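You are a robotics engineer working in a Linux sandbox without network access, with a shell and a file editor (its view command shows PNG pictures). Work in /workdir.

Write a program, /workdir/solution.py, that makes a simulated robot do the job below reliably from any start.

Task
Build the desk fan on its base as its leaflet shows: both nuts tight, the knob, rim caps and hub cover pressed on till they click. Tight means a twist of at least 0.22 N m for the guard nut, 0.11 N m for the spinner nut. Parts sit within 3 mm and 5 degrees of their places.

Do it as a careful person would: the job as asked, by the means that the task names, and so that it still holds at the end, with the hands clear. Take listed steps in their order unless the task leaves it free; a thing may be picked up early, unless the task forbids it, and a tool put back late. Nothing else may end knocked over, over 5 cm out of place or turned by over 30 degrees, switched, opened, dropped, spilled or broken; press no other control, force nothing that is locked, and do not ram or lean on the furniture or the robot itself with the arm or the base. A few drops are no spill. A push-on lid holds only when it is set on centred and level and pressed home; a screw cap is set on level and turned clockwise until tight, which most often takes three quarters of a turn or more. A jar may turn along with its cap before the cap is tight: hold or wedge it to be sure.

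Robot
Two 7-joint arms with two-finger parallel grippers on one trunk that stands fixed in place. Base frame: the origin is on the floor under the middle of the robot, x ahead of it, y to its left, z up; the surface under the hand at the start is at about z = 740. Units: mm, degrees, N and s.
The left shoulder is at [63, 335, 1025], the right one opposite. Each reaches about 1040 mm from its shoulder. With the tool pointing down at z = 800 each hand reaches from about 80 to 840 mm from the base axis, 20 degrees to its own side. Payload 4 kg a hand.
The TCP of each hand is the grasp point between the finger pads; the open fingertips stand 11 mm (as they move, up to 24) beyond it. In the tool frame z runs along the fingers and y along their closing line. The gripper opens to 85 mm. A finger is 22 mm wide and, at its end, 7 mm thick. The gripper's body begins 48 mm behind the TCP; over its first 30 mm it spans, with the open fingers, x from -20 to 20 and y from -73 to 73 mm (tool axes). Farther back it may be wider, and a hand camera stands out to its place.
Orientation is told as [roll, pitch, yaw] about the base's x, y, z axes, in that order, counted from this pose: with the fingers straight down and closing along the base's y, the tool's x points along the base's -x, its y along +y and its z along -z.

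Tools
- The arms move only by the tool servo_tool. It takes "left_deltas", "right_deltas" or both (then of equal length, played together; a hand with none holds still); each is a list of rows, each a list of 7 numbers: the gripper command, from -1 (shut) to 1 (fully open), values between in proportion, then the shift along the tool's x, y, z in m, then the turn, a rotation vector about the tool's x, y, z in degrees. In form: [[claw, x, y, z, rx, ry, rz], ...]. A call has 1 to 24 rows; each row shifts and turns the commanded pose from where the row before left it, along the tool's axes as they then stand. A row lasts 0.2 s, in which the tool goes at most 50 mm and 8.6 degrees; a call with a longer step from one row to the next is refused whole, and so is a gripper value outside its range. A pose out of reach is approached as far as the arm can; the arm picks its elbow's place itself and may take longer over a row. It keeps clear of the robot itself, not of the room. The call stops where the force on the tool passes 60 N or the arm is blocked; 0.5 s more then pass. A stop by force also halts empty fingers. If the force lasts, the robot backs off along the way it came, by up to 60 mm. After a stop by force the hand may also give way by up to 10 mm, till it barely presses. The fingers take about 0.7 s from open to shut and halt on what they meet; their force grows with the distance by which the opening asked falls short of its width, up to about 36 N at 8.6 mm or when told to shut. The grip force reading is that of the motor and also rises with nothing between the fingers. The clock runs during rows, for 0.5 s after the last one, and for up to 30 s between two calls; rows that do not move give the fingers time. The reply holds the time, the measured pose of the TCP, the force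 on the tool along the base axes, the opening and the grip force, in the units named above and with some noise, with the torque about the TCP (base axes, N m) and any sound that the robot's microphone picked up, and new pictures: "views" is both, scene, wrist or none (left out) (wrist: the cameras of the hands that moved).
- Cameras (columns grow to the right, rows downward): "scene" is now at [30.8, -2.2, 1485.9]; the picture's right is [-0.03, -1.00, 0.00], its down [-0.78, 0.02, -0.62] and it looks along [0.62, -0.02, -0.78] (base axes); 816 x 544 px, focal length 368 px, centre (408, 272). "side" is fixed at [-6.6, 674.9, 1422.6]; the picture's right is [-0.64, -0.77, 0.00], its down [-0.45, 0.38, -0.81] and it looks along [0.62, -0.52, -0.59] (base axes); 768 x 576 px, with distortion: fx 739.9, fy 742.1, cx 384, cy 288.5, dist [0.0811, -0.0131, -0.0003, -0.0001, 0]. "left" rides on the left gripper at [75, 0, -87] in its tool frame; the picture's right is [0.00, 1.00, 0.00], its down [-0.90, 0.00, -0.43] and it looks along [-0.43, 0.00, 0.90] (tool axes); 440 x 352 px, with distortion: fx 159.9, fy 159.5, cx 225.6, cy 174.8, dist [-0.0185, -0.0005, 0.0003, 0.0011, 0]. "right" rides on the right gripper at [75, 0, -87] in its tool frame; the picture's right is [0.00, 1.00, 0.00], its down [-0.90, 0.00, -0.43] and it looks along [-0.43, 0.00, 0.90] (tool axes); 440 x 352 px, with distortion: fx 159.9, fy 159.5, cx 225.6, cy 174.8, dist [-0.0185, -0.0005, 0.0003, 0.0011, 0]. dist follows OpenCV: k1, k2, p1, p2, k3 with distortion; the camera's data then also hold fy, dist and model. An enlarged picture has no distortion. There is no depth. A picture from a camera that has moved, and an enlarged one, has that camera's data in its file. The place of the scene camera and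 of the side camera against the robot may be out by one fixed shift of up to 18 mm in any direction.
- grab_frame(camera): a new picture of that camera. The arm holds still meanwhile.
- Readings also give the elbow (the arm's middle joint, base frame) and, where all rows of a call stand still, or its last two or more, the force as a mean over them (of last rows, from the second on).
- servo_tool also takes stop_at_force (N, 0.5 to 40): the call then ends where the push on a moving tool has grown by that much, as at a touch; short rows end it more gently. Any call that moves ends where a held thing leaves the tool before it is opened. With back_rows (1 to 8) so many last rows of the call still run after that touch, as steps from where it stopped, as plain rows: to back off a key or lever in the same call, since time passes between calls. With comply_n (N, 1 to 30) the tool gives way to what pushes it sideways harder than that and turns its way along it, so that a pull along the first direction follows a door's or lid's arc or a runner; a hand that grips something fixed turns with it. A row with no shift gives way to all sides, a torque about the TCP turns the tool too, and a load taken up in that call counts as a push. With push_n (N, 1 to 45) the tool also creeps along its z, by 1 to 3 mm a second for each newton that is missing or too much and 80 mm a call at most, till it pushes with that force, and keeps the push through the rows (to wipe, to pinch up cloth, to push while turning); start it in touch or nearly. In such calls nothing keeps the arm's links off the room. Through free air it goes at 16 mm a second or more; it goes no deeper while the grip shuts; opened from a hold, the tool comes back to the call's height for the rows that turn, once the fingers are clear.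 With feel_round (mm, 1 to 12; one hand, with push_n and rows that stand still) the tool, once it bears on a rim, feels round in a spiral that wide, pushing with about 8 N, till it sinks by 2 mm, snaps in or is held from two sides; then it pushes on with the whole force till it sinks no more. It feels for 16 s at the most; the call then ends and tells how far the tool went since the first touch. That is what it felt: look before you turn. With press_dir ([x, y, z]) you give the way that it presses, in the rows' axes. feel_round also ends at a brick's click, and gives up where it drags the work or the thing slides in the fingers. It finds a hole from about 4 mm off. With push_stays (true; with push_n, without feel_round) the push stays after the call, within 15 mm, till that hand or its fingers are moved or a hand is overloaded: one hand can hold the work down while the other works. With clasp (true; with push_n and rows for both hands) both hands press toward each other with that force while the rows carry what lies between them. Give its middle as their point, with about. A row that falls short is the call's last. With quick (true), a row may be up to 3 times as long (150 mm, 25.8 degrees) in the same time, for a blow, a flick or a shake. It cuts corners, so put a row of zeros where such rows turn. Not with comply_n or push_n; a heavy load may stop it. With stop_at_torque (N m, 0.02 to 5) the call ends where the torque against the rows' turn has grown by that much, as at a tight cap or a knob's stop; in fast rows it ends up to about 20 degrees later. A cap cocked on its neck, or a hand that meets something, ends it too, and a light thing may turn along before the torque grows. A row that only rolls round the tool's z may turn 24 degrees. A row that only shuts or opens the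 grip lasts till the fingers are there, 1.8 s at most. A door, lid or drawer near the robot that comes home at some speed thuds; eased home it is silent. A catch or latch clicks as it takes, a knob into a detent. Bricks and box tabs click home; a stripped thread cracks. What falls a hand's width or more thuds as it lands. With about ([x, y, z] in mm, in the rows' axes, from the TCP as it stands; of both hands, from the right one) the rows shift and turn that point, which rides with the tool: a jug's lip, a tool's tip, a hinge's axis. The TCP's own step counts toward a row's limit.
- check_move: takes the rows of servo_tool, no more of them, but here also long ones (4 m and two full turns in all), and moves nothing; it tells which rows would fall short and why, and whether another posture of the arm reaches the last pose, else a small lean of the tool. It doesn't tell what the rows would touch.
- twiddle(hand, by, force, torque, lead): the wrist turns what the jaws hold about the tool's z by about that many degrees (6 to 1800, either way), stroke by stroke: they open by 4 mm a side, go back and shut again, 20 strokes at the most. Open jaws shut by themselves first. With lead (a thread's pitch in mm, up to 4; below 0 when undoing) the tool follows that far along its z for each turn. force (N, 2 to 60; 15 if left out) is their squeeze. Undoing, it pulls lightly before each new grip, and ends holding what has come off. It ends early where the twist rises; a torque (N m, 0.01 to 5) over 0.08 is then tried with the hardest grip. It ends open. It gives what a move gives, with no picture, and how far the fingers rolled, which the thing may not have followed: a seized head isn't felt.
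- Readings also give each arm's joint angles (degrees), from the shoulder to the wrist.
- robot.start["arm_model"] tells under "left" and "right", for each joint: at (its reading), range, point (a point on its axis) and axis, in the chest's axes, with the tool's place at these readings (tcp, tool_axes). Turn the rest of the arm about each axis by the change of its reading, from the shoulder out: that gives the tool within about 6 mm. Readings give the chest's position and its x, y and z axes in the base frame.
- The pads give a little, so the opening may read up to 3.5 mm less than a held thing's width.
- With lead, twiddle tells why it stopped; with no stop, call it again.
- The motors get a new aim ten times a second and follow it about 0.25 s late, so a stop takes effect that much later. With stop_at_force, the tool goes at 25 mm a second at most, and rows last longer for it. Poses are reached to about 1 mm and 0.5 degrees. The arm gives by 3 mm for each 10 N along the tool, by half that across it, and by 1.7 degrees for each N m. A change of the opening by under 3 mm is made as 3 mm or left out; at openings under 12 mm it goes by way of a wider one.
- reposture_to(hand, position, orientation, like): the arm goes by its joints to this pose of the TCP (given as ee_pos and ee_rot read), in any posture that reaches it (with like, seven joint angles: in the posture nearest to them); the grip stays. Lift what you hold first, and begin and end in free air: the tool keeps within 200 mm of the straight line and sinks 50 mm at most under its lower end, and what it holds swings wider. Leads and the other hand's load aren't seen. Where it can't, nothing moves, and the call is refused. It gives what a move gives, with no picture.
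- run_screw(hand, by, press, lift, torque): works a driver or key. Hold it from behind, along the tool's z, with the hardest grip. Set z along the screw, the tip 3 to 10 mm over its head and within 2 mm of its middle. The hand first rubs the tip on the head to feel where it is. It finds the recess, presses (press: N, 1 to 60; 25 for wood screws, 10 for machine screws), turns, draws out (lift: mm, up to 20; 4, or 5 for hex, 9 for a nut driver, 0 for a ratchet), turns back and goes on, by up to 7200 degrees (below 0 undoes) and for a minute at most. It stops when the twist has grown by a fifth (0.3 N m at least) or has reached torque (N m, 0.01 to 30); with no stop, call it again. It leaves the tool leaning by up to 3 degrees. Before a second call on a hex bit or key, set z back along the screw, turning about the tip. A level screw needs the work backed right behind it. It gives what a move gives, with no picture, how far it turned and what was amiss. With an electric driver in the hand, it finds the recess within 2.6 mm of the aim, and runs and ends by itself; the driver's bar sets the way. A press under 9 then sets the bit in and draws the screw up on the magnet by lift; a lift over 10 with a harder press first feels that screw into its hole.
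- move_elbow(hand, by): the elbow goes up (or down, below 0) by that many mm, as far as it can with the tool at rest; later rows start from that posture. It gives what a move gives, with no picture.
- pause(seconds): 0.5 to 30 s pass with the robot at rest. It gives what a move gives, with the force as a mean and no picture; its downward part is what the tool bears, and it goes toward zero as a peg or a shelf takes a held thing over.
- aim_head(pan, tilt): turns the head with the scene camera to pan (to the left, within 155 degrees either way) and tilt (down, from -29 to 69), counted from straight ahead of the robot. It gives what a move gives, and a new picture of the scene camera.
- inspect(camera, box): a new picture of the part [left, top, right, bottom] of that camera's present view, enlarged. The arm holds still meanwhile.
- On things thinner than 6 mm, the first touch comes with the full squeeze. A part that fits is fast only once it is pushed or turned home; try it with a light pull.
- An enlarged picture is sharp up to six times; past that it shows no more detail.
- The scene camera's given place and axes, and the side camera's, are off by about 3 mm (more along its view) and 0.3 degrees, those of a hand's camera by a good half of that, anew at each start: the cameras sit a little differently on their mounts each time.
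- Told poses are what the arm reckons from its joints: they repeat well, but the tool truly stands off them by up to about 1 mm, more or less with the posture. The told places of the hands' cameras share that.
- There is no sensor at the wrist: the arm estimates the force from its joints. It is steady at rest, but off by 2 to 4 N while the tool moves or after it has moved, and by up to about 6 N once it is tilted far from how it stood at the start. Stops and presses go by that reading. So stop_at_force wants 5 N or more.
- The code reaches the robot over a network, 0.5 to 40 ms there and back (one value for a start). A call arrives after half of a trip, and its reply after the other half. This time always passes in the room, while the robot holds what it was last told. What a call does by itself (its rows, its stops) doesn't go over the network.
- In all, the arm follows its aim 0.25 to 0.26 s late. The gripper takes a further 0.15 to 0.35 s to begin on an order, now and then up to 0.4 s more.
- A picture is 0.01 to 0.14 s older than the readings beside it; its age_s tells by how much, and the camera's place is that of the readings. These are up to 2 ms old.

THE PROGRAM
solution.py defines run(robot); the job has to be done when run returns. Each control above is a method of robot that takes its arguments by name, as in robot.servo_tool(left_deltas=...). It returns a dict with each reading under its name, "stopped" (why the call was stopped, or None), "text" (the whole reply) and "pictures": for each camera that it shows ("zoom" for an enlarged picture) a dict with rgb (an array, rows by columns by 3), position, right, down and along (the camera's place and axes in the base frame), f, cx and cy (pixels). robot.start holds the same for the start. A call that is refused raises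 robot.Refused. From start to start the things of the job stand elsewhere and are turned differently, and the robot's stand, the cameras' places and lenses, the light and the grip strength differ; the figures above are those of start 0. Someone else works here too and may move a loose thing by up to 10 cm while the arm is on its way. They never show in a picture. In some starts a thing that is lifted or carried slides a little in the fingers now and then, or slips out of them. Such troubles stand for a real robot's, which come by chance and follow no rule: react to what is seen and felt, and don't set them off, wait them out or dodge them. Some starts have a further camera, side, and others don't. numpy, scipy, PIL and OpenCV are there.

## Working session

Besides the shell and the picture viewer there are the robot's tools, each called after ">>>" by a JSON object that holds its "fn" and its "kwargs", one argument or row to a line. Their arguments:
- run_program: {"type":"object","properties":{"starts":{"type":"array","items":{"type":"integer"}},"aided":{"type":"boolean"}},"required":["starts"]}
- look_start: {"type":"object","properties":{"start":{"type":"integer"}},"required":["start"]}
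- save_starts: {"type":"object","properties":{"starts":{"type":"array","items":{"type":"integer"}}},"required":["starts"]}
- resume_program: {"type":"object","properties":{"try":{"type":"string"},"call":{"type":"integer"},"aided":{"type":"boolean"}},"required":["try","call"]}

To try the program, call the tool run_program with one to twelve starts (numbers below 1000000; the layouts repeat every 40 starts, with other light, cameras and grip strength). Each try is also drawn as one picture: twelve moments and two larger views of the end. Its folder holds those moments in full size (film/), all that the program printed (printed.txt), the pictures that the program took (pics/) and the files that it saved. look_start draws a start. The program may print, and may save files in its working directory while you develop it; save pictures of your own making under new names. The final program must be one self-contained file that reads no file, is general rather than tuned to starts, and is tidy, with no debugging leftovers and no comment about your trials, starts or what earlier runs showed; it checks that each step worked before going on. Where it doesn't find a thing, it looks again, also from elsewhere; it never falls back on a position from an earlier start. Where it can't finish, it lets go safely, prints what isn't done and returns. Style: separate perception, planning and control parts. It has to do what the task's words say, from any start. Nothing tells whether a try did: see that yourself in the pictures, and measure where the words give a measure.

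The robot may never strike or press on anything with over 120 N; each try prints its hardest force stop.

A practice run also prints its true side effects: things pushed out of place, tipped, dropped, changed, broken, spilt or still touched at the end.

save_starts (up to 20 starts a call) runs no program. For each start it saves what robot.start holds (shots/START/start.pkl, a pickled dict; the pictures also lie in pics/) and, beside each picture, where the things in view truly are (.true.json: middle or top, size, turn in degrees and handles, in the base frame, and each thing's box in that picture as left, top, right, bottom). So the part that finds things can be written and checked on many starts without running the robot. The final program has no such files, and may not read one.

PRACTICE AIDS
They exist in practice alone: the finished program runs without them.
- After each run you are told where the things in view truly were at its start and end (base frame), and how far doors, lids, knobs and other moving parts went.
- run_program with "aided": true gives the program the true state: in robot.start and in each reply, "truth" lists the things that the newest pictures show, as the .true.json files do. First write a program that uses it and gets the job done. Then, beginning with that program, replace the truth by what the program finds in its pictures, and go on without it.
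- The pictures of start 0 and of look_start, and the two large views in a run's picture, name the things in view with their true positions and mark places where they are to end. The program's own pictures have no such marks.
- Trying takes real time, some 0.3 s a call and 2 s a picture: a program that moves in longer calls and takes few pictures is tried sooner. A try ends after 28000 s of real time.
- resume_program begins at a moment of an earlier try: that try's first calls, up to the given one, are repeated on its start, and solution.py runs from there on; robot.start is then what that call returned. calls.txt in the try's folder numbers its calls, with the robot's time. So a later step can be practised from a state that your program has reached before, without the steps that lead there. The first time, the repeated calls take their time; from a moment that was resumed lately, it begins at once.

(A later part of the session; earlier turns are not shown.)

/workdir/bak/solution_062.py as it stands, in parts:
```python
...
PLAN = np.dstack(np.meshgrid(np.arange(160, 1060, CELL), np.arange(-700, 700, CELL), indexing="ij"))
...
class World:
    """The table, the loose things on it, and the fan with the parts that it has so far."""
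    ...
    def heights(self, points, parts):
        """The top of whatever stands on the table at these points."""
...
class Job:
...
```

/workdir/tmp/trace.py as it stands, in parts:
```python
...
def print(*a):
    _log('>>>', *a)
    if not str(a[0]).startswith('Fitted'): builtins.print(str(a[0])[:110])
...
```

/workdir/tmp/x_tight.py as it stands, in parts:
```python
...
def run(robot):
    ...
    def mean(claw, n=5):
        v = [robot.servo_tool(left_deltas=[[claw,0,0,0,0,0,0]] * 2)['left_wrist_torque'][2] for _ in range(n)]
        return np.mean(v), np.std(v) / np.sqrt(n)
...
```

View /workdir/tmp/m.png

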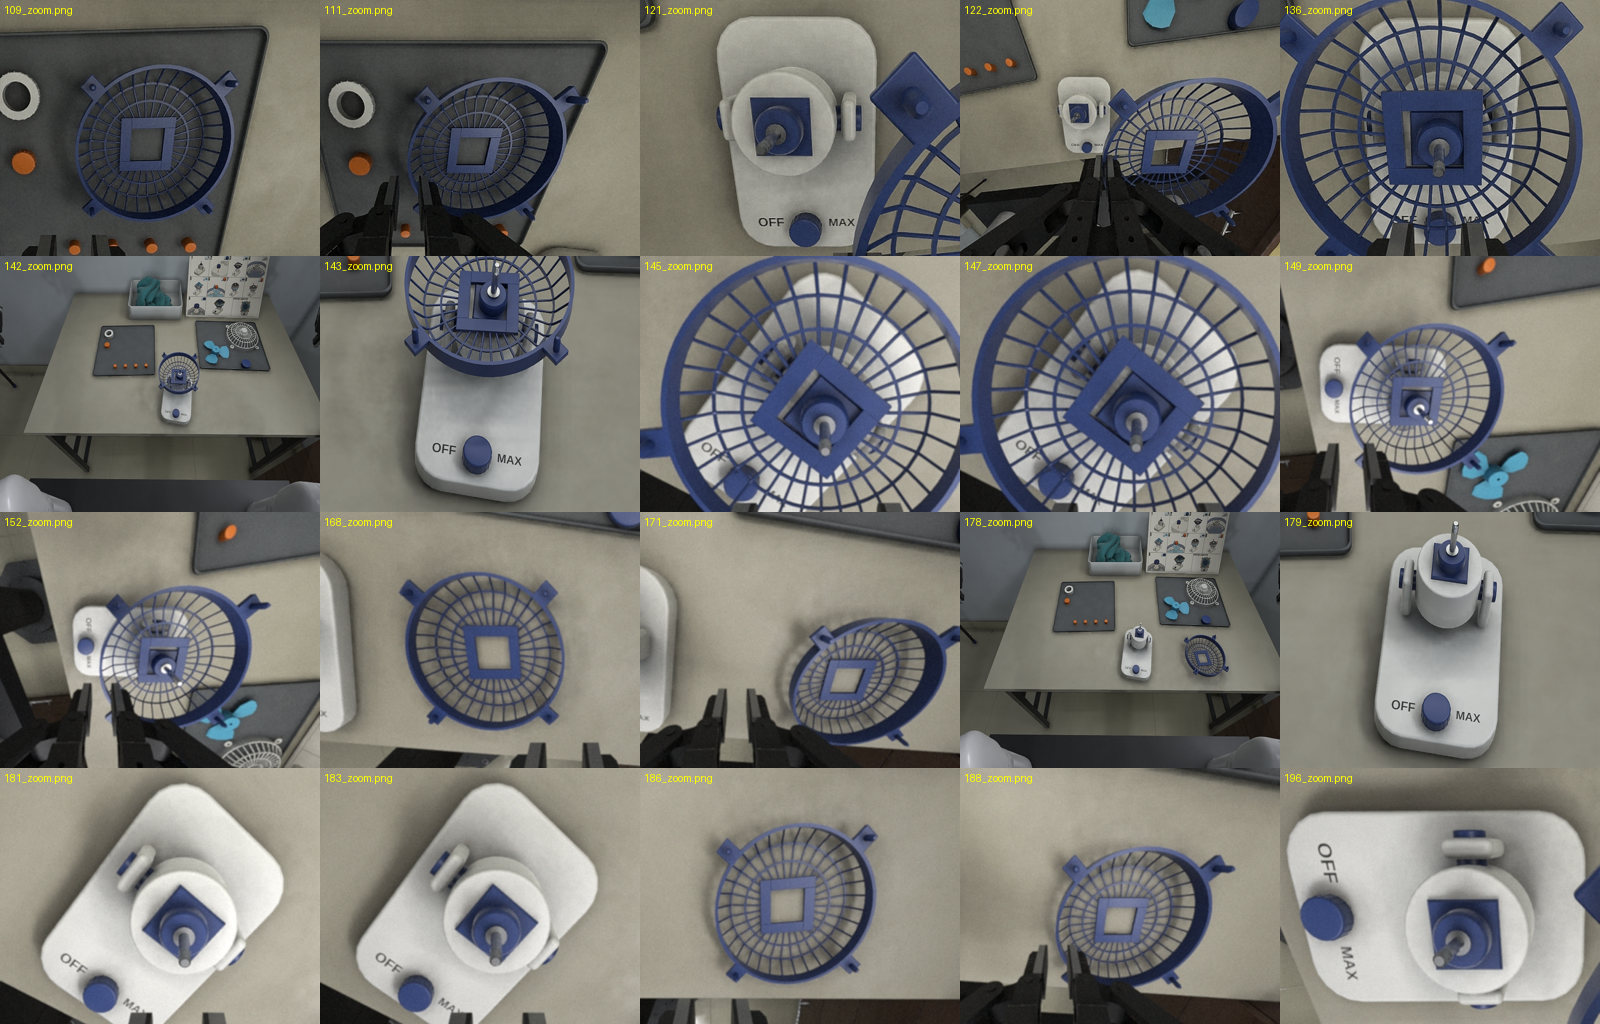

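>>> {"fn": "run_program", "kwargs": {
  "starts": [350,351,352,353,354,355,356,357,358,359]
}}

```text
start 350: the program ran to its end; ended at 865 s after 431 calls; force stops 0; side effects: none; picture: runs/065_start350/film.png
truly, at the start (base frame, mm): desk fan base middle [660.0, 8.0, 818.0], turned -82.0 degrees; pegged fan guard middle [674.0, 223.0, 770.0], turned -95.0 degrees; fan propeller middle [493.0, -267.0, 756.0], turned -102.0 degrees; domed fan guard middle [701.0, -349.0, 767.0], turned -89.0 degrees; guard nut middle [741.0, 357.0, 750.0], turned -95.0 degrees; spinner nut middle [671.0, 364.0, 751.0], turned -95.0 degrees; rim cap middle [550.0, 319.0, 751.0], turned -95.0 degrees; rim cap middle [545.0, 269.0, 751.0], turned -95.0 degrees; rim cap middle [541.0, 219.0, 751.0], turned -95.0 degrees; rim cap middle [536.0, 170.0, 751.0], turned -95.0 degrees; hub cover middle [728.0, -212.0, 752.0], turned -1.0 degrees; fan speed knob middle [576.0, 382.0, 752.0], turned 30.0 degrees; fan blade tray middle [657.0, -277.0, 745.0], turned -89.0 degrees; fan nuts tray middle [647.0, 265.0, 745.0], turned -95.0 degrees
truly, at the end (base frame, mm): desk fan base middle [479.0, -34.0, 818.0], turned -82.0 degrees; pegged fan guard middle [510.0, -30.0, 866.0], turned -81.0 degrees; fan propeller middle [513.0, -37.0, 874.0], turned -63.0 degrees; domed fan guard middle [510.0, -30.0, 899.0], turned 9.0 degrees; guard nut middle [510.0, -30.0, 851.0], turned -133.0 degrees; spinner nut middle [510.0, -30.0, 895.0], turned -134.0 degrees; rim cap middle [437.0, 23.0, 890.0], turned -125.0 degrees; rim cap middle [562.0, 43.0, 890.0], turned -36.0 degrees; rim cap middle [582.0, -83.0, 890.0], turned -120.0 degrees; rim cap middle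 [457.0, -103.0, 890.0], turned 146.0 degrees; hub cover middle [510.0, -30.0, 919.0], turned -102.0 degrees; fan speed knob middle [406.0, -45.0, 776.0], turned -16.0 degrees; stock card middle [140.0, -617.0, 851.0], turned -176.0 degrees
Fitted the knob.
Fitted the pegged guard.
Fitted the guard nut.
Fitted the propeller.
Trouble: the fingers did not get the spinner nut.
Fitted the spinner nut.
Fitted the domed guard.
Fitted the rim cap.
Fitted the rim cap.
Fitted the rim cap.
Fitted the rim cap.
Fitted the hub cover.

start 351: the program ran to its end; ended at 807 s after 398 calls; force stops 0; side effects: none; picture: runs/065_start351/film.png
truly, at the start (base frame, mm): desk fan base middle [672.0, -42.0, 818.0], turned -86.0 degrees; pegged fan guard middle [666.0, 175.0, 770.0], turned -95.0 degrees; fan propeller middle [613.0, -226.0, 757.0], turned -90.0 degrees; domed fan guard middle [711.0, -375.0, 767.0], turned -90.0 degrees; guard nut middle [732.0, 310.0, 750.0], turned -95.0 degrees; spinner nut middle [663.0, 315.0, 751.0], turned -95.0 degrees; rim cap middle [541.0, 270.0, 751.0], turned -95.0 degrees; rim cap middle [537.0, 220.0, 751.0], turned -95.0 degrees; rim cap middle [533.0, 170.0, 751.0], turned -95.0 degrees; rim cap middle [529.0, 121.0, 751.0], turned -95.0 degrees; hub cover middle [780.0, -254.0, 752.0], turned -74.0 degrees; fan speed knob middle [607.0, 449.0, 748.0], turned 52.0 degrees; fan blade tray middle [668.0, -303.0, 745.0], turned -90.0 degrees; fan nuts tray middle [639.0, 217.0, 745.0], turned -95.0 degrees
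truly, at the end (base frame, mm): desk fan base middle [434.0, -61.0, 818.0], turned -86.0 degrees; pegged fan guard middle [465.0, -59.0, 866.0], turned -86.0 degrees; fan propeller middle [468.0, -66.0, 874.0], turned -66.0 degrees; domed fan guard middle [465.0, -60.0, 899.0], turned 4.0 degrees; guard nut middle [465.0, -59.0, 851.0], turned -134.0 degrees; spinner nut middle [465.0, -59.0, 895.0], turned -134.0 degrees; rim cap middle [397.0, 0.0, 890.0], turned -118.0 degrees; rim cap middle [524.0, 9.0, 890.0], turned -31.0 degrees; rim cap middle [533.0, -118.0, 890.0], turned -105.0 degrees; rim cap middle [406.0, -127.0, 890.0], turned 150.0 degrees; hub cover middle [465.0, -60.0, 919.0], turned -42.0 degrees; fan speed knob middle [360.0, -66.0, 776.0], turned 3.0 degrees; stock card middle [140.0, -667.0, 851.0], turned -176.0 degrees
Fitted the knob.
Fitted the pegged guard.
Fitted the guard nut.
Fitted the propeller.
Fitted the spinner nut.
Fitted the domed guard.
Fitted the rim cap.
Fitted the rim cap.
Fitted the rim cap.
Fitted the rim cap.
Fitted the hub cover.

start 352: the program ran to its end; ended at 797 s after 402 calls; force stops 0; side effects: none; picture: runs/065_start352/film.png
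truly, at the start (base frame, mm): desk fan base middle [634.0, 66.0, 818.0], turned 95.0 degrees; pegged fan guard middle [611.0, 280.0, 770.0], turned -89.0 degrees; fan propeller middle [550.0, -170.0, 757.0], turned -92.0 degrees; domed fan guard middle [643.0, -322.0, 767.0], turned -92.0 degrees; guard nut middle [663.0, 421.0, 750.0], turned -89.0 degrees; spinner nut middle [593.0, 419.0, 751.0], turned -89.0 degrees; rim cap middle [477.0, 362.0, 751.0], turned -89.0 degrees; rim cap middle [478.0, 312.0, 751.0], turned -89.0 degrees; rim cap middle [480.0, 262.0, 751.0], turned -89.0 degrees; rim cap middle [481.0, 212.0, 751.0], turned -89.0 degrees; hub cover middle [493.0, -371.0, 752.0], turned 162.0 degrees; fan speed knob middle [499.0, 418.0, 752.0], turned 128.0 degrees; fan nuts tray middle [580.0, 319.0, 745.0], turned -89.0 degrees; fan blade tray middle [602.0, -249.0, 745.0], turned -92.0 degrees
truly, at the end (base frame, mm): desk fan base middle [543.0, 31.0, 818.0], turned 95.0 degrees; pegged fan guard middle [512.0, 28.0, 866.0], turned -85.0 degrees; fan propeller middle [515.0, 21.0, 874.0], turned -73.0 degrees; domed fan guard middle [512.0, 27.0, 899.0], turned -85.0 degrees; guard nut middle [512.0, 28.0, 851.0], turned -140.0 degrees; spinner nut middle [512.0, 28.0, 895.0], turned -139.0 degrees; rim cap middle [582.0, -30.0, 890.0], turned -121.0 degrees; rim cap middle [455.0, -41.0, 890.0], turned 136.0 degrees; rim cap middle [443.0, 85.0, 890.0], turned -114.0 degrees; rim cap middle [570.0, 97.0, 890.0], turned -18.0 degrees; hub cover middle [512.0, 27.0, 919.0], turned -161.0 degrees; fan speed knob middle [617.0, 38.0, 776.0], turned 98.0 degrees; stock card middle [90.0, -567.0, 851.0], turned -176.0 degrees; fan nuts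 tray middle [580.0, 319.0, 745.0], turned -89.0 degrees
Fitted the knob.
Fitted the pegged guard.
Fitted the guard nut.
Fitted the propeller.
Fitted the spinner nut.
Fitted the domed guard.
Fitted the rim cap.
Fitted the rim cap.
Fitted the rim cap.
Fitted the rim cap.
Fitted the hub cover.

start 353: the program ran to its end; ended at 1181 s after 660 calls; force stops 0; side effects: none; picture: runs/065_start353/film.png
truly, at the start (base frame, mm): desk fan base middle [683.0, -25.0, 818.0], turned -90.0 degrees; pegged fan guard middle [729.0, 174.0, 770.0], turned -92.0 degrees; fan propeller middle [642.0, -221.0, 757.0], turned -87.0 degrees; domed fan guard middle [748.0, -365.0, 767.0], turned -87.0 degrees; guard nut middle [789.0, 312.0, 750.0], turned -92.0 degrees; spinner nut middle [719.0, 314.0, 751.0], turned -92.0 degrees; rim cap middle [600.0, 264.0, 751.0], turned -92.0 degrees; rim cap middle [598.0, 214.0, 751.0], turned -92.0 degrees; rim cap middle [596.0, 164.0, 751.0], turned -92.0 degrees; rim cap middle [594.0, 114.0, 751.0], turned -92.0 degrees; hub cover middle [808.0, -240.0, 752.0], turned 171.0 degrees; fan speed knob middle [597.0, 437.0, 748.0], turned -123.0 degrees; fan nuts tray middle [700.0, 215.0, 745.0], turned -92.0 degrees
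truly, at the end (base frame, mm): desk fan base middle [453.0, -45.0, 818.0], turned -90.0 degrees; pegged fan guard middle [484.0, -45.0, 866.0], turned -90.0 degrees; fan propeller middle [486.0, -53.0, 874.0], turned -72.0 degrees; domed fan guard middle [484.0, -45.0, 899.0], turned 1.0 degrees; guard nut middle [484.0, -45.0, 851.0], turned -143.0 degrees; spinner nut middle [484.0, -45.0, 895.0], turned -135.0 degrees; rim cap middle [426.0, -20.0, 776.0], turned 35.0 degrees; rim cap middle [547.0, 19.0, 890.0], turned -37.0 degrees; rim cap middle [548.0, -108.0, 890.0], turned -117.0 degrees; rim cap middle [421.0, -109.0, 890.0], turned 157.0 degrees; hub cover middle [808.0, -240.0, 752.0], turned 171.0 degrees; fan speed knob middle [379.0, -45.0, 776.0], turned 178.0 degrees; stock card middle [190.0, -667.0, 851.0], turned -176.0 degrees
Fitted the knob.
Fitted the pegged guard.
Fitted the guard nut.
Fitted the propeller.
Fitted the spinner nut.
Fitted the domed guard.
Fitted the rim cap.
Fitted the rim cap.
Fitted the rim cap.
Trouble: the left arm was stopped: stopped in row 8 (left hand): the held thing left the tool; the commanded pose is now the measured one.
Trouble: no rim cap is in sight.
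Trouble: no rim cap is in sight.
Trouble: no rim cap is in sight.
Trouble: no rim cap is in sight.
Trouble: no rim cap is in sight.
Trouble: no rim cap is in sight.
Trouble: no rim cap is in sight.
Not done: rim cap, hub cover.

start 354: the program ran to its end; ended at 797 s after 398 calls; force stops 0; side effects: none; picture: runs/065_start354/film.png
truly, at the start (base frame, mm): desk fan base middle [578.0, 26.0, 818.0], turned -84.0 degrees; pegged fan guard middle [691.0, 235.0, 770.0], turned -90.0 degrees; fan propeller middle [582.0, -199.0, 757.0], turned -82.0 degrees; domed fan guard middle [699.0, -334.0, 767.0], turned -82.0 degrees; guard nut middle [746.0, 375.0, 750.0], turned -90.0 degrees; spinner nut middle [676.0, 375.0, 751.0], turned -90.0 degrees; rim cap middle [559.0, 320.0, 751.0], turned -90.0 degrees; rim cap middle [559.0, 270.0, 751.0], turned -90.0 degrees; rim cap middle [559.0, 220.0, 751.0], turned -90.0 degrees; rim cap middle [559.0, 170.0, 751.0], turned -90.0 degrees; hub cover middle [555.0, -352.0, 752.0], turned 27.0 degrees; fan speed knob middle [451.0, 386.0, 748.0], turned -169.0 degrees; fan nuts tray middle [661.0, 275.0, 745.0], turned -90.0 degrees; fan blade tray middle [647.0, -268.0, 745.0], turned -82.0 degrees
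truly, at the end (base frame, mm): desk fan base middle [469.0, -23.0, 818.0], turned -84.0 degrees; pegged fan guard middle [499.0, -20.0, 866.0], turned -84.0 degrees; fan propeller middle [502.0, -27.0, 874.0], turned -65.0 degrees; domed fan guard middle [500.0, -20.0, 899.0], turned -84.0 degrees; guard nut middle [499.0, -20.0, 851.0], turned -119.0 degrees; spinner nut middle [499.0, -20.0, 895.0], turned -130.0 degrees; rim cap middle [429.0, 36.0, 890.0], turned -125.0 degrees; rim cap middle [555.0, 50.0, 890.0], turned -30.0 degrees; rim cap middle [570.0, -76.0, 890.0], turned -114.0 degrees; rim cap middle [443.0, -91.0, 890.0], turned 162.0 degrees; hub cover middle [500.0, -20.0, 919.0], turned 69.0 degrees; fan speed knob middle [395.0, -32.0, 776.0], turned 146.0 degrees; stock card middle [140.0, -617.0, 851.0], turned -176.0 degrees
Fitted the knob.
Fitted the pegged guard.
Fitted the guard nut.
Fitted the propeller.
Fitted the spinner nut.
Fitted the domed guard.
Fitted the rim cap.
Fitted the rim cap.
Fitted the rim cap.
Fitted the rim cap.
Fitted the hub cover.

start 355: the program ran to its end; ended at 887 s after 439 calls; force stops 0; side effects: none; picture: runs/065_start355/film.png
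truly, at the start (base frame, mm): desk fan base middle [695.0, 17.0, 818.0], turned -88.0 degrees; pegged fan guard middle [703.0, 224.0, 770.0], turned -92.0 degrees; fan propeller middle [552.0, -184.0, 757.0], turned 48.0 degrees; domed fan guard middle [741.0, -362.0, 767.0], turned -94.0 degrees; guard nut middle [762.0, 362.0, 750.0], turned -92.0 degrees; spinner nut middle [692.0, 364.0, 751.0], turned -92.0 degrees; rim cap middle [574.0, 312.0, 751.0], turned -92.0 degrees; rim cap middle [572.0, 262.0, 751.0], turned -92.0 degrees; rim cap middle [571.0, 212.0, 751.0], turned -92.0 degrees; rim cap middle [569.0, 162.0, 751.0], turned -92.0 degrees; hub cover middle [811.0, -192.0, 752.0], turned -102.0 degrees; fan speed knob middle [647.0, 471.0, 748.0], turned -129.0 degrees; fan nuts tray middle [674.0, 264.0, 745.0], turned -92.0 degrees; fan blade tray middle [704.0, -287.0, 745.0], turned -94.0 degrees
truly, at the end (base frame, mm): desk fan base middle [447.0, -12.0, 818.0], turned -88.0 degrees; pegged fan guard middle [478.0, -12.0, 866.0], turned -88.0 degrees; fan propeller middle [480.0, -3.0, 874.0], turned 82.0 degrees; domed fan guard middle [479.0, -11.0, 899.0], turned -88.0 degrees; guard nut middle [478.0, -11.0, 851.0], turned -137.0 degrees; spinner nut middle [478.0, -11.0, 895.0], turned -130.0 degrees; rim cap middle [413.0, 50.0, 890.0], turned -138.0 degrees; rim cap middle [540.0, 54.0, 890.0], turned 2.0 degrees; rim cap middle [544.0, -73.0, 890.0], turned -122.0 degrees; rim cap middle [417.0, -77.0, 890.0], turned 157.0 degrees; hub cover middle [479.0, -11.0, 919.0], turned 47.0 degrees; fan speed knob middle [373.0, -14.0, 776.0], turned -180.0 degrees; stock card middle [190.0, -617.0, 851.0], turned -176.0 degrees
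Fitted the knob.
Fitted the pegged guard.
Fitted the guard nut.
Fitted the propeller.
Fitted the spinner nut.
Fitted the domed guard.
Fitted the rim cap.
Fitted the rim cap.
Trouble: the fingers did not get the rim cap.
Fitted the rim cap.
Fitted the rim cap.
Fitted the hub cover.

start 356: the program ran to its end; ended at 799 s after 398 calls; force stops 0; side effects: none; picture: runs/065_start356/film.png
truly, at the start (base frame, mm): desk fan base middle [641.0, 66.0, 818.0], turned -95.0 degrees; pegged fan guard middle [641.0, 285.0, 770.0], turned -90.0 degrees; fan propeller middle [535.0, -165.0, 757.0], turned -87.0 degrees; domed fan guard middle [641.0, -309.0, 767.0], turned -87.0 degrees; guard nut middle [696.0, 425.0, 750.0], turned -90.0 degrees; spinner nut middle [626.0, 425.0, 751.0], turned -90.0 degrees; rim cap middle [509.0, 370.0, 751.0], turned -90.0 degrees; rim cap middle [509.0, 320.0, 751.0], turned -90.0 degrees; rim cap middle [509.0, 270.0, 751.0], turned -90.0 degrees; rim cap middle [509.0, 220.0, 751.0], turned -90.0 degrees; hub cover middle [482.0, -361.0, 752.0], turned -9.0 degrees; fan speed knob middle [476.0, 538.0, 748.0], turned -134.0 degrees; fan nuts tray middle [611.0, 325.0, 745.0], turned -90.0 degrees; fan blade tray middle [594.0, -239.0, 745.0], turned -87.0 degrees; teal t-shirt middle [864.0, 193.0, 788.0], its own corners (two of the hem, then the upper outer ends) [[770.0, 184.0, 749.0], [874.0, 212.0, 746.0], [783.0, 64.0, 756.0], [795.0, 252.0, 745.0]], the middle of its top edge [974.0, 160.0, 749.0], 12% lying open
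truly, at the end (base frame, mm): desk fan base middle [453.0, 29.0, 818.0], turned -94.0 degrees; pegged fan guard middle [484.0, 26.0, 866.0], turned -94.0 degrees; fan propeller middle [486.0, 19.0, 874.0], turned -71.0 degrees; domed fan guard middle [484.0, 26.0, 899.0], turned -95.0 degrees; guard nut middle [484.0, 26.0, 851.0], turned -122.0 degrees; spinner nut middle [484.0, 26.0, 895.0], turned -133.0 degrees; rim cap middle [425.0, 94.0, 890.0], turned -154.0 degrees; rim cap middle [552.0, 85.0, 890.0], turned -50.0 degrees; rim cap middle [543.0, -42.0, 890.0], turned -127.0 degrees; rim cap middle [416.0, -33.0, 890.0], turned -42.0 degrees; hub cover middle [484.0, 26.0, 919.0], turned 36.0 degrees; fan speed knob middle [379.0, 34.0, 776.0], turned 142.0 degrees; stock card middle [90.0, -567.0, 851.0], turned -176.0 degrees; fan nuts tray middle [611.0, 325.0, 745.0], turned -90.0 degrees
Fitted the knob.
Fitted the pegged guard.
Fitted the guard nut.
Fitted the propeller.
Fitted the spinner nut.
Fitted the domed guard.
Fitted the rim cap.
Fitted the rim cap.
Fitted the rim cap.
Fitted the rim cap.
Fitted the hub cover.

start 357: the program ran to its end; ended at 791 s after 395 calls; force stops 0; side effects: none; picture: runs/065_start357/film.png
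truly, at the start (base frame, mm): desk fan base middle [653.0, -17.0, 818.0], turned -84.0 degrees; pegged fan guard middle [691.0, 185.0, 770.0], turned -90.0 degrees; fan propeller middle [596.0, -221.0, 757.0], turned -94.0 degrees; domed fan guard middle [682.0, -377.0, 767.0], turned -94.0 degrees; guard nut middle [746.0, 325.0, 750.0], turned -90.0 degrees; spinner nut middle [676.0, 325.0, 751.0], turned -90.0 degrees; rim cap middle [559.0, 270.0, 751.0], turned -90.0 degrees; rim cap middle [559.0, 220.0, 751.0], turned -90.0 degrees; rim cap middle [559.0, 170.0, 751.0], turned -90.0 degrees; rim cap middle [559.0, 120.0, 751.0], turned -90.0 degrees; hub cover middle [557.0, -386.0, 752.0], turned 0.0 degrees; fan speed knob middle [387.0, 267.0, 748.0], turned -172.0 degrees; fan nuts tray middle [661.0, 225.0, 745.0], turned -90.0 degrees; fan blade tray middle [645.0, -302.0, 745.0], turned -94.0 degrees
truly, at the end (base frame, mm): desk fan base middle [445.0, -56.0, 818.0], turned -85.0 degrees; pegged fan guard middle [476.0, -53.0, 866.0], turned -86.0 degrees; fan propeller middle [478.0, -60.0, 874.0], turned -71.0 degrees; domed fan guard middle [476.0, -53.0, 899.0], turned -85.0 degrees; guard nut middle [476.0, -53.0, 851.0], turned -130.0 degrees; spinner nut middle [476.0, -53.0, 895.0], turned -139.0 degrees; rim cap middle [407.0, 6.0, 890.0], turned -116.0 degrees; rim cap middle [534.0, 16.0, 890.0], turned -30.0 degrees; rim cap middle [544.0, -111.0, 890.0], turned -106.0 degrees; rim cap middle [417.0, -121.0, 890.0], turned 161.0 degrees; hub cover middle [476.0, -53.0, 919.0], turned 39.0 degrees; fan speed knob middle [371.0, -63.0, 776.0], turned 160.0 degrees; stock card middle [140.0, -667.0, 851.0], turned -176.0 degrees
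Fitted the knob.
Fitted the pegged guard.
Fitted the guard nut.
Fitted the propeller.
Fitted the spinner nut.
Fitted the domed guard.
Fitted the rim cap.
Fitted the rim cap.
Fitted the rim cap.
Fitted the rim cap.
Fitted the hub cover.

start 358: the program ran to its end; ended at 825 s after 409 calls; force stops 0; side effects: none; picture: runs/065_start358/film.png
truly, at the start (base frame, mm): desk fan base middle [624.0, -31.0, 818.0], turned -103.0 degrees; pegged fan guard middle [641.0, 185.0, 770.0], turned -90.0 degrees; fan propeller middle [549.0, -235.0, 757.0], turned -89.0 degrees; domed fan guard middle [650.0, -392.0, 767.0], turned 1.0 degrees; guard nut middle [696.0, 325.0, 750.0], turned -90.0 degrees; spinner nut middle [626.0, 325.0, 751.0], turned -90.0 degrees; rim cap middle [509.0, 270.0, 751.0], turned -90.0 degrees; rim cap middle [509.0, 220.0, 751.0], turned -90.0 degrees; rim cap middle [509.0, 170.0, 751.0], turned -90.0 degrees; rim cap middle [509.0, 120.0, 751.0], turned -90.0 degrees; hub cover middle [515.0, -346.0, 752.0], turned -15.0 degrees; fan speed knob middle [505.0, 414.0, 748.0], turned -111.0 degrees; fan blade tray middle [606.0, -311.0, 745.0], turned -89.0 degrees; fan nuts tray middle [611.0, 225.0, 745.0], turned -90.0 degrees
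truly, at the end (base frame, mm): desk fan base middle [406.0, -50.0, 818.0], turned -103.0 degrees; pegged fan guard middle [436.0, -57.0, 866.0], turned -103.0 degrees; fan propeller middle [438.0, -64.0, 874.0], turned -69.0 degrees; domed fan guard middle [436.0, -57.0, 899.0], turned 77.0 degrees; guard nut middle [436.0, -57.0, 851.0], turned -132.0 degrees; spinner nut middle [436.0, -57.0, 895.0], turned -132.0 degrees; rim cap middle [389.0, 19.0, 890.0], turned -135.0 degrees; rim cap middle [513.0, -10.0, 890.0], turned -47.0 degrees; rim cap middle [483.0, -134.0, 890.0], turned -133.0 degrees; rim cap middle [359.0, -105.0, 890.0], turned -47.0 degrees; hub cover middle [436.0, -57.0, 919.0], turned 20.0 degrees; fan speed knob middle [334.0, -33.0, 776.0], turned -176.0 degrees; stock card middle [90.0, -667.0, 851.0], turned -176.0 degrees; fan blade tray middle [606.0, -311.0, 745.0], turned -89.0 degrees
Fitted the knob.
Fitted the pegged guard.
Fitted the guard nut.
Trouble: the propeller is not where it was.
Fitted the propeller.
Fitted the spinner nut.
Fitted the domed guard.
Fitted the rim cap.
Fitted the rim cap.
Fitted the rim cap.
Fitted the rim cap.
Fitted the hub cover.

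start 359: the program ran to its end; ended at 846 s after 420 calls; force stops 0; side effects: none; picture: runs/065_start359/film.png
truly, at the start (base frame, mm): desk fan base middle [603.0, -101.0, 818.0], turned -93.0 degrees; pegged fan guard middle [608.0, 140.0, 770.0], turned -94.0 degrees; fan propeller middle [546.0, -301.0, 757.0], turned -93.0 degrees; domed fan guard middle [636.0, -456.0, 767.0], turned -93.0 degrees; guard nut middle [673.0, 276.0, 750.0], turned -94.0 degrees; spinner nut middle [603.0, 281.0, 751.0], turned -94.0 degrees; rim cap middle [483.0, 234.0, 751.0], turned -94.0 degrees; rim cap middle [479.0, 185.0, 751.0], turned -94.0 degrees; rim cap middle [476.0, 135.0, 751.0], turned -94.0 degrees; rim cap middle [472.0, 85.0, 751.0], turned -94.0 degrees; hub cover middle [712.0, -265.0, 752.0], turned 163.0 degrees; fan speed knob middle [515.0, 314.0, 752.0], turned -59.0 degrees; fan blade tray middle [597.0, -381.0, 745.0], turned -93.0 degrees; fan nuts tray middle [581.0, 182.0, 745.0], turned -94.0 degrees
truly, at the end (base frame, mm): desk fan base middle [403.0, -100.0, 818.0], turned -93.0 degrees; pegged fan guard middle [434.0, -102.0, 866.0], turned -93.0 degrees; fan propeller middle [436.0, -109.0, 874.0], turned -74.0 degrees; domed fan guard middle [435.0, -102.0, 899.0], turned -93.0 degrees; guard nut middle [434.0, -102.0, 851.0], turned -134.0 degrees; spinner nut middle [434.0, -102.0, 895.0], turned -132.0 degrees; rim cap middle [374.0, -35.0, 890.0], turned -116.0 degrees; rim cap middle [501.0, -41.0, 890.0], turned -29.0 degrees; rim cap middle [495.0, -168.0, 890.0], turned -120.0 degrees; rim cap middle [368.0, -163.0, 890.0], turned 154.0 degrees; hub cover middle [435.0, -102.0, 919.0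], turned 51.0 degrees; fan speed knob middle [329.0, -97.0, 776.0], turned 177.0 degrees; fan blade tray middle [597.0, -381.0, 745.0], turned -93.0 degrees
Fitted the knob.
Fitted the pegged guard.
Fitted the guard nut.
Fitted the propeller.
Fitted the spinner nut.
Fitted the domed guard.
Fitted the rim cap.
Fitted the rim cap.
Fitted the rim cap.
Trouble: the fingers did not get the rim cap.
Fitted the rim cap.
Fitted the hub cover.
```

```bash
cd /workdir; cmp solution.py bak/solution_062.py && echo same
```

```text
same
```

```bash
cd /workdir; python3 - <<'E'
from PIL import Image, ImageDraw
import glob,os
fs=sorted(glob.glob('runs/065_start353/pics/*.png'))
sc=[k for k,f in enumerate(fs) if f.endswith('scene.png')]
i=sc[2]; j=sc[3]
sel=fs[i-2:i]+[f for f in fs[i+1:j] if 'scene' not in f]
print(len(sel),[os.path.basename(f) for f in sel])
sel=sel[:12]
W,H=400,300
m=Image.new('RGB',(W*4,H*3))
for k,f in enumerate(sel):
    im=Image.open(f).convert('RGB').resize((W,H)); ImageDraw.Draw(im).text((4,4),f[-12:],fill='yellow'); m.paste(im,((k%4)*W,(k//4)*H))
m.save('tmp/m.png')
E
n=$(grep -n aim_head runs/065_start353/calls.txt | sed -n 2p | cut -d: -f1); sed -n "$((n-22)),$((n+3))p" runs/065_start353/calls.txt | tr '\n' ';' | sed 's/servo_tool/S/g; s/inspect/I/g'
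```

```text
19 ['410_zoom.png', '412_zoom.png', '424_zoom.png', '425_zoom.png', '427_zoom.png', '430_zoom.png', '431_zoom.png', '432_zoom.png', '436_zoom.png', '438_zoom.png', '441_zoom.png', '444_zoom.png', '446_zoom.png', '448_zoom.png', '450_zoom.png', '454_zoom.png', '456_zoom.png', '458_zoom.png', '460_zoom.png']
352 733.0 s S;353 735.1 s S;354 736.8 s S;355 738.1 s S;356 739.5 s S;357 740.8 s S;358 742.3 s S;359 743.6 s S;360 744.8 s S;361 747.1 s S;362 747.1 s I;363 750.6 s S;364 750.6 s I;365 751.7 s S;366 755.9 s S;367 757.2 s S;368 759.1 s S;369 760.7 s S;370 762.9 s S;371 763.6 s S;372 764.4 s S;373 767.3 s S;374 768.3 s aim_head;375 768.3 s I;376 768.6 s I;377 773.1 s S;
```

View /workdir/tmp/m.png

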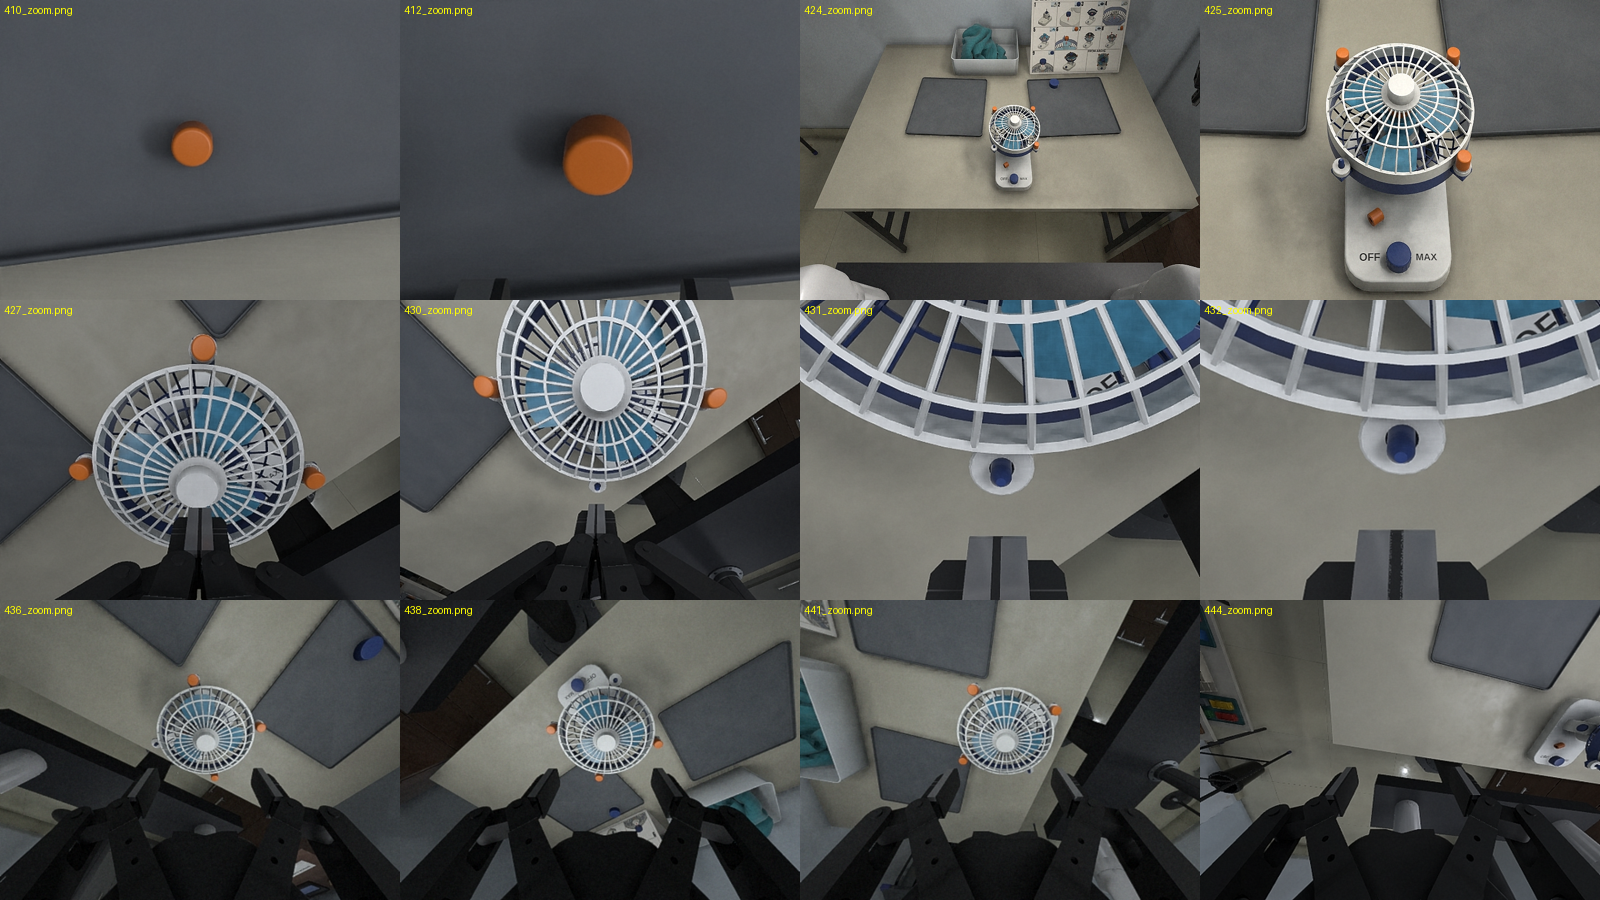

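```bash
cd /workdir
cat tmp/x.py | head -40; echo ----; cat tmp/ed.py; echo ----; cat tmp/inject.py; echo ----; sed -n 1,200p tmp/trace.py | cut -c1-220 | head -70; cat tmp/dbg.py | cut -c1-160 | head -30
```

```text
np.set_printoptions(suppress=True)
N=[0]
def ov(v,solids,pose,tag):
    N[0]+=1; overlay(v,solids,pose,f'o{N[0]:02d}_{tag}')
def tpose(link,name,k=0):
    t=truth(link,name)[k]
    if 'base' in name:
        yaw=t['yaw']-90; return Pose.level(np.r_[t['centre'][:2],740]-31*heading(yaw),yaw)
    p=np.r_[t['centre'][:2],t['foot_top_z'][0]]
    if 'prop' in name: p=p-8*heading(t['yaw'])
    return Pose.level(p,t['yaw'])
def st(link,*names):
    print('   truth',[(t['name'],t['centre'],t['yaw'],t['tilt'],t['foot_top_z']) for t in link.reading['truth'] if t['name'] in names])
def rep(a,tag=''):
    t=a.link.reading['text'].splitlines()
    print(tag,'t',a.link.reading['clock'],'p',a.pose.p,'rot',a.read('ee_rot'),'F',a.force,'T',a.read('wrist_torque'),'w',a.opening,[l for l in t if not l.startswith(('left','right','chest','head','clock'))])
def travel(a,tool,z=950):
    if a.aim.p[2]<z-1: a.move(a.aim.shifted(UP*(z-a.aim.p[2])))
    a.move(Pose([tool.p[0],tool.p[1],max(z,tool.p[2])],tool.R))
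    if tool.p[2]<z: a.move(tool)
def measure(a,part,pose,reach=4,spread=(3,3,.5,.05,.05,3),screens=(),solids=None,pts=None,turns=(0,)):
    solids=solids or part.solids
    v=a.camera.look(around(pose,part.radius+6,0,part.height) if pts is None else pts,screens)
    s,p=slide_to_fit(v,solids,pose,reach,turns); f=fit_pose([v],solids,p,spread)
    print('  fit',part.name,show(f.pose),round(s,2),round(f.support,2),f.count); ov(v,solids,f.pose,part.name.replace(' ','_')); return f.pose
def pick(a,part,pose,yaw,foot=2.5,width=None):
    width=width or 2*part.radius
    travel(a,tool_pose(pose.p+UP*(part.height+50),yaw))
    pose=measure(a,part,pose)
    a.grip(width+14)
    a.move(tool_pose(pose.p+UP*(foot+fingertip(width)),yaw),step=15)
    a.grip(0); rep(a,'gripped')
    g=a.pose.inverse()@pose
    a.move(a.aim.shifted(UP*50),step=15)
    return inhand(a,part,g)
def inhand(a,part,g):
    p=measure(a,part,a.pose@g,2,(2,2,.7,2,2,2))
    g2=a.pose.inverse()@p; print('  grasp',g.p.round(2),'->',g2.p.round(2),rotvec_of(g2.R@g.R.T).round(2)); return g2
def tool_for(seat,g,yaw):
    t=seat@g.inverse(); d=wrap(yaw-yaw_and_tilt(t)[0]); return Pose(seat.p,turn(UP*d)@seat.R)@g.inverse()
----
def sub(p, a, b):
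    s = open(p).read(); assert s.count(a) == 1, (p, a[:60], s.count(a)); open(p, 'w').write(s.replace(a, b))
def between(p, a, b, new):
    s = open(p).read(); assert s.count(a) == 1, (p, a, s.count(a)); i = s.index(a); j = s.index(b, i + 1) if b else len(s); open(p, 'w').write(s[:i] + new + s[j:])
A, B, C, D, E, F, G, H, Z = ('/workdir/src/' + n + '.py' for n in 'a_head b_solids c_parts d_fit e_survey f_measure g_plan h_control z_job'.split())
----

# ---- emulated slips (development only)
_I = dict(rows=None, done=set(), rng=None, chance=0.3)
_take0 = Job.take
def _take(self, arm, thing, *a):
    _take0(self, arm, thing, *a)
    if _I['rng'] is None: _I['rng'] = np.random.default_rng(int(abs(self.link.robot.start['left_ee_pos'][0]) * 10) + SALT)
    key = (len(self.steps), thing.part is BASE); _I['rows'] = None
    if key not in _I['done'] and thing.part is not BASE:
        _I['done'].add(key); u, n = _I['rng'].random(), int(_I['rng'].integers(4, 34))
        if u < (0.55 if thing.part.is_big else 0.15): _I['rows'] = n
Job.take = _take
_play1 = Arm.play
def _play2(self, rows, **o):
    if not self.held or _I['rows'] is None or o: return _play1(self, rows, **o)
    if len(rows) <= _I['rows']:
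        _I['rows'] -= len(rows); return _play1(self, rows, **o)
    n, _I['rows'] = _I['rows'], None
    rows = [list(r) for r in rows[:n + 3]]
    for r in rows[n:]: r[0] = min(1.0, (self.held.width + 16) / 42.5 - 1)
    _play1(self, rows + [[rows[-1][0], 0, 0, 0, 0, 0, 0]] * 2 + self.still(2))
    print(f'DROPPED {self.held.name} at {self.pose.p.round()}')
    return 'the held thing left the tool (emulated)'
Arm.play = _play2
_wrap_method(Job, 'turn_over', lambda s, r, a, b: print('turned over', b.held.name))
----


# ---------------- development trace (never part of the final file)
import os, time, traceback, pickle
np.set_printoptions(suppress=True, precision=1, linewidth=200)
_T = dict(link=None, n=0)
import builtins
_F = open('trace.txt', 'w', buffering=1)
def _log(*a): builtins.print(f"[{_T['link'].reading['clock']:6.1f} #{_T.get('calls',0)}]", *a, file=_F)
def print(*a):
    _log('>>>', *a)
    if not str(a[0]).startswith('Fitted'): builtins.print(str(a[0])[:110])
def _nm(q): return q.name + ('' if not q.fallen else ' lying' if q is q.upright.lying else ' inverted')
_PARTS = {_nm(r): r for q in (BASE, *SPOTTING_ORDER) for r in (q, q.lying, q.inverted) if r}
def _truth(part, pose):
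    tp = true_poses(_T['link'].reading.get('truth') or [], part)
    if not tp: return ''
    t = min(tp, key=lambda t: np.linalg.norm(t.p - pose.p))
    tilt = [u['tilt'] for u in _T['link'].reading['truth'] if u['name'] == TRUE_NAMES.get(part.name, part.name) and np.linalg.norm(np.array(u['centre'][:2]) - t.p[:2]) < 40]
    return f"err {(pose.p - t.p)}" + (f" TRUETILT {tilt[0]}" if tilt and tilt[0] else '') + (f" yaw {wrap(pose.yaw - t.yaw, part.period):.1f}" if part.period else '')
_call = Link.call
def call(self, tool, **kw):
    _T['link'] = self; _T['calls'] = _T.get('calls', 0) + 1
    r = _call(self, tool, **kw)
    side = 'left' if 'left_deltas' in kw or kw.get('hand') == 'left' else 'right'
    if r.get('stopped') or r.get('heard') or tool == 'twiddle':
        _log('  ', tool, side, 'touch' if 'as much as was asked' in str(r.get('stopped')) else str(r.get('stopped'))[:90], r.get('heard') or '', '| p', np.array(r[side + '_ee_pos']), 'F', np.array(r[side + '_wrist_force'
    return r
Link.call = call
def _wrap_fit(name):
    f = globals()[name]
    def g(view, what, *a, **k):
        depth = _T.get('depth', 0); _T['depth'] = depth + 1; t0 = time.process_time()
        res = f(view, what, *a, **k); pose, s = res[-2:]
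        if name == 'locate_loose': what = res[0]
        _T['depth'] = depth
        if depth == 0:
            model = what if isinstance(what, Model) else Model.of(BASE) if name == 'locate_base' else Model.of(what, a[-1])
            start = what if name == 'locate_base' else a[0]
            part = model.members[0][0]; _T['n'] += 1; tag = f"o{_T['n']:03d}_{name}_{_nm(part).replace(' ', '_')}"
            _log('  ', tag, show(pose), f"s {s:.2f} moved {pose.p - start.p}", _truth(part, pose), f"cpu {time.process_time() - t0:.1f}")
            overlay(view, model, pose, tag, 1.0)
            if name == 'locate_held':
                fp, fs = fit_pose([view], model, pose, FREE); _log('      free', fp.p - pose.p, f"tilt {fp.tilt:.1f} s {fs:.2f}")
            pickle.dump(dict(name=name, picture=view.picture, pose=(view.pose.p, view.pose.R), gains=view.rgb.sum((0, 1)) / view.picture['rgb'].sum((0, 1)), start=(start.p, start.R), fit=(pose.p, pose.R), support=s,
                members=[(_nm(q), l.p, l.R) for q, l in model.members], maybe=[(_nm(q), l.p, l.R) for q, l in model.maybe], near=[(_nm(q), l.p, l.R) for q, l in model.near], hand=[(h.p, h.R) for _, h in view.screens], tr
                widths=[_T['link'].reading[k + '_gripper_width'] for k in ('left', 'right')], tools=[_T['link'].reading[k + '_ee_pos'] for k in ('left', 'right')]) | dict(picture={k: v for k, v in view.picture.items() if
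        return res
    globals()[name] = g
for _n in ('locate', 'locate_loose', 'locate_base', 'locate_held', 'locate_seated', 'locate_turned'): _wrap_fit(_n)
def _wrap_method(cls, name, after=None):
    f = getattr(cls, name)
    def g(self, *a, **k):
        if _T['link'] and not after: _log(name, *[getattr(x, 'side', None) or getattr(getattr(x, 'part', None), 'name', '') for x in a])
        r = f(self, *a, **k)
        if after: after(self, r, *a, **k)
        return r
    setattr(cls, name, g)
for _n in ('find_base', 'draw_base_near', 'calibrate', 'take', 'bear_on', 'set_down', 'put_on', 'press', 'steady', 'screw', 'free_hands', 'survey'): _wrap_method(Job, _n)
_wrap_method(Job, 'calibrate', lambda s, r, arm: _log('   mount', arm.camera.mount.p, rotvec_of(arm.camera.mount.R).round(2).tolist(), show(s.world.fan), _truth(BASE, s.world.fan), 'gains', arm.camera.gains.round(2).toli
_wrap_method(Job, 'find_base', lambda s, r: _log('   head mount', s.head.mount.p))
_wrap_method(Job, 'spot_loose', lambda s, r, v: _log('   loose', [(t.part.name, t.pose.p[:2].round().tolist()) for t in s.world.loose]))
_wrap_method(Job, 'take', lambda s, r, arm, th, *a: _log('   gripped', arm.pose.p, arm.read('ee_rot'), 'w', arm.opening, 'wrist', round(arm.wrist), 'grasp', arm.grasp.p))
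_wrap_method(Arm, 'lower', lambda s, r, t, *a, **k: _log('   lowered', s.side, 'touch', r, 'at', s.pose.p - t.p, 'F', s.read('wrist_force'), 'foot', (s.pose @ s.grasp).p - UP * TABLE_Z if s.held else ''))
_wrap_method(Arm, 'stroke', lambda s, r, *a: _log('   stroke', s.pose.p, 'wrist', round(s.wrist), 'F', s.read('wrist_force'), 'helperF', np.array(s.link.reading[('right' if s.side == 'left' else 'left') + '_wrist_force']
_play = Arm.play
def play(self, rows, **o):
    r = _play(self, rows, **o)
    if abs(self.push) > 12 and not r and not o.get('push_stays') and len(rows) > 2 and not getattr(self, 'held', None) is BASE: _log('   push', self.side, self.read('wrist_force'), 'p', self.pose.p)
    return r


def overlay(view, model, pose, name=None, scale=1.5):
    o=Outline(view,model,pose)
    im=cv2.resize((255*np.clip(view.rgb[:,:,::-1]/255.,0,1)**0.7).astype(np.uint8),None,fx=scale,fy=scale,interpolation=cv2.INTER_CUBIC)
    if len(o.points):
        off,st=o.find(pose,4)
        for u,d,s in zip(view.project(pose(o.points)),off,st):
            cv2.circle(im,tuple(np.round(((u+.5)*scale-.5)*16).astype(int)),14,(0,255,0) if s>0 and abs(d)<2 else (0,0,255),-1,cv2.LINE_AA,4)
    if name: cv2.imwrite(name+'.jpg',im)
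    return im
def show(p): return f"{p.p.round(1)} yaw {p.yaw:.1f} tilt {p.tilt:.1f}"
TRUE_NAMES={'base':'desk fan base','pegged guard':'pegged fan guard','propeller':'fan propeller','domed guard':'domed fan guard','knob':'fan speed knob'}
def true_poses(things,part):
    out=[]
    for t in things:
        if t['name']==TRUE_NAMES.get(part.name,part.name):
            p=np.r_[t['centre'][:2],t['foot_top_z'][0]]; yaw=t['yaw']
            if part is BASE: yaw-=90; p=p-31*heading(yaw)
            if part is PROPELLER: p=p-8*heading(yaw)
            out.append(Pose.level(p,yaw))
    return out
```

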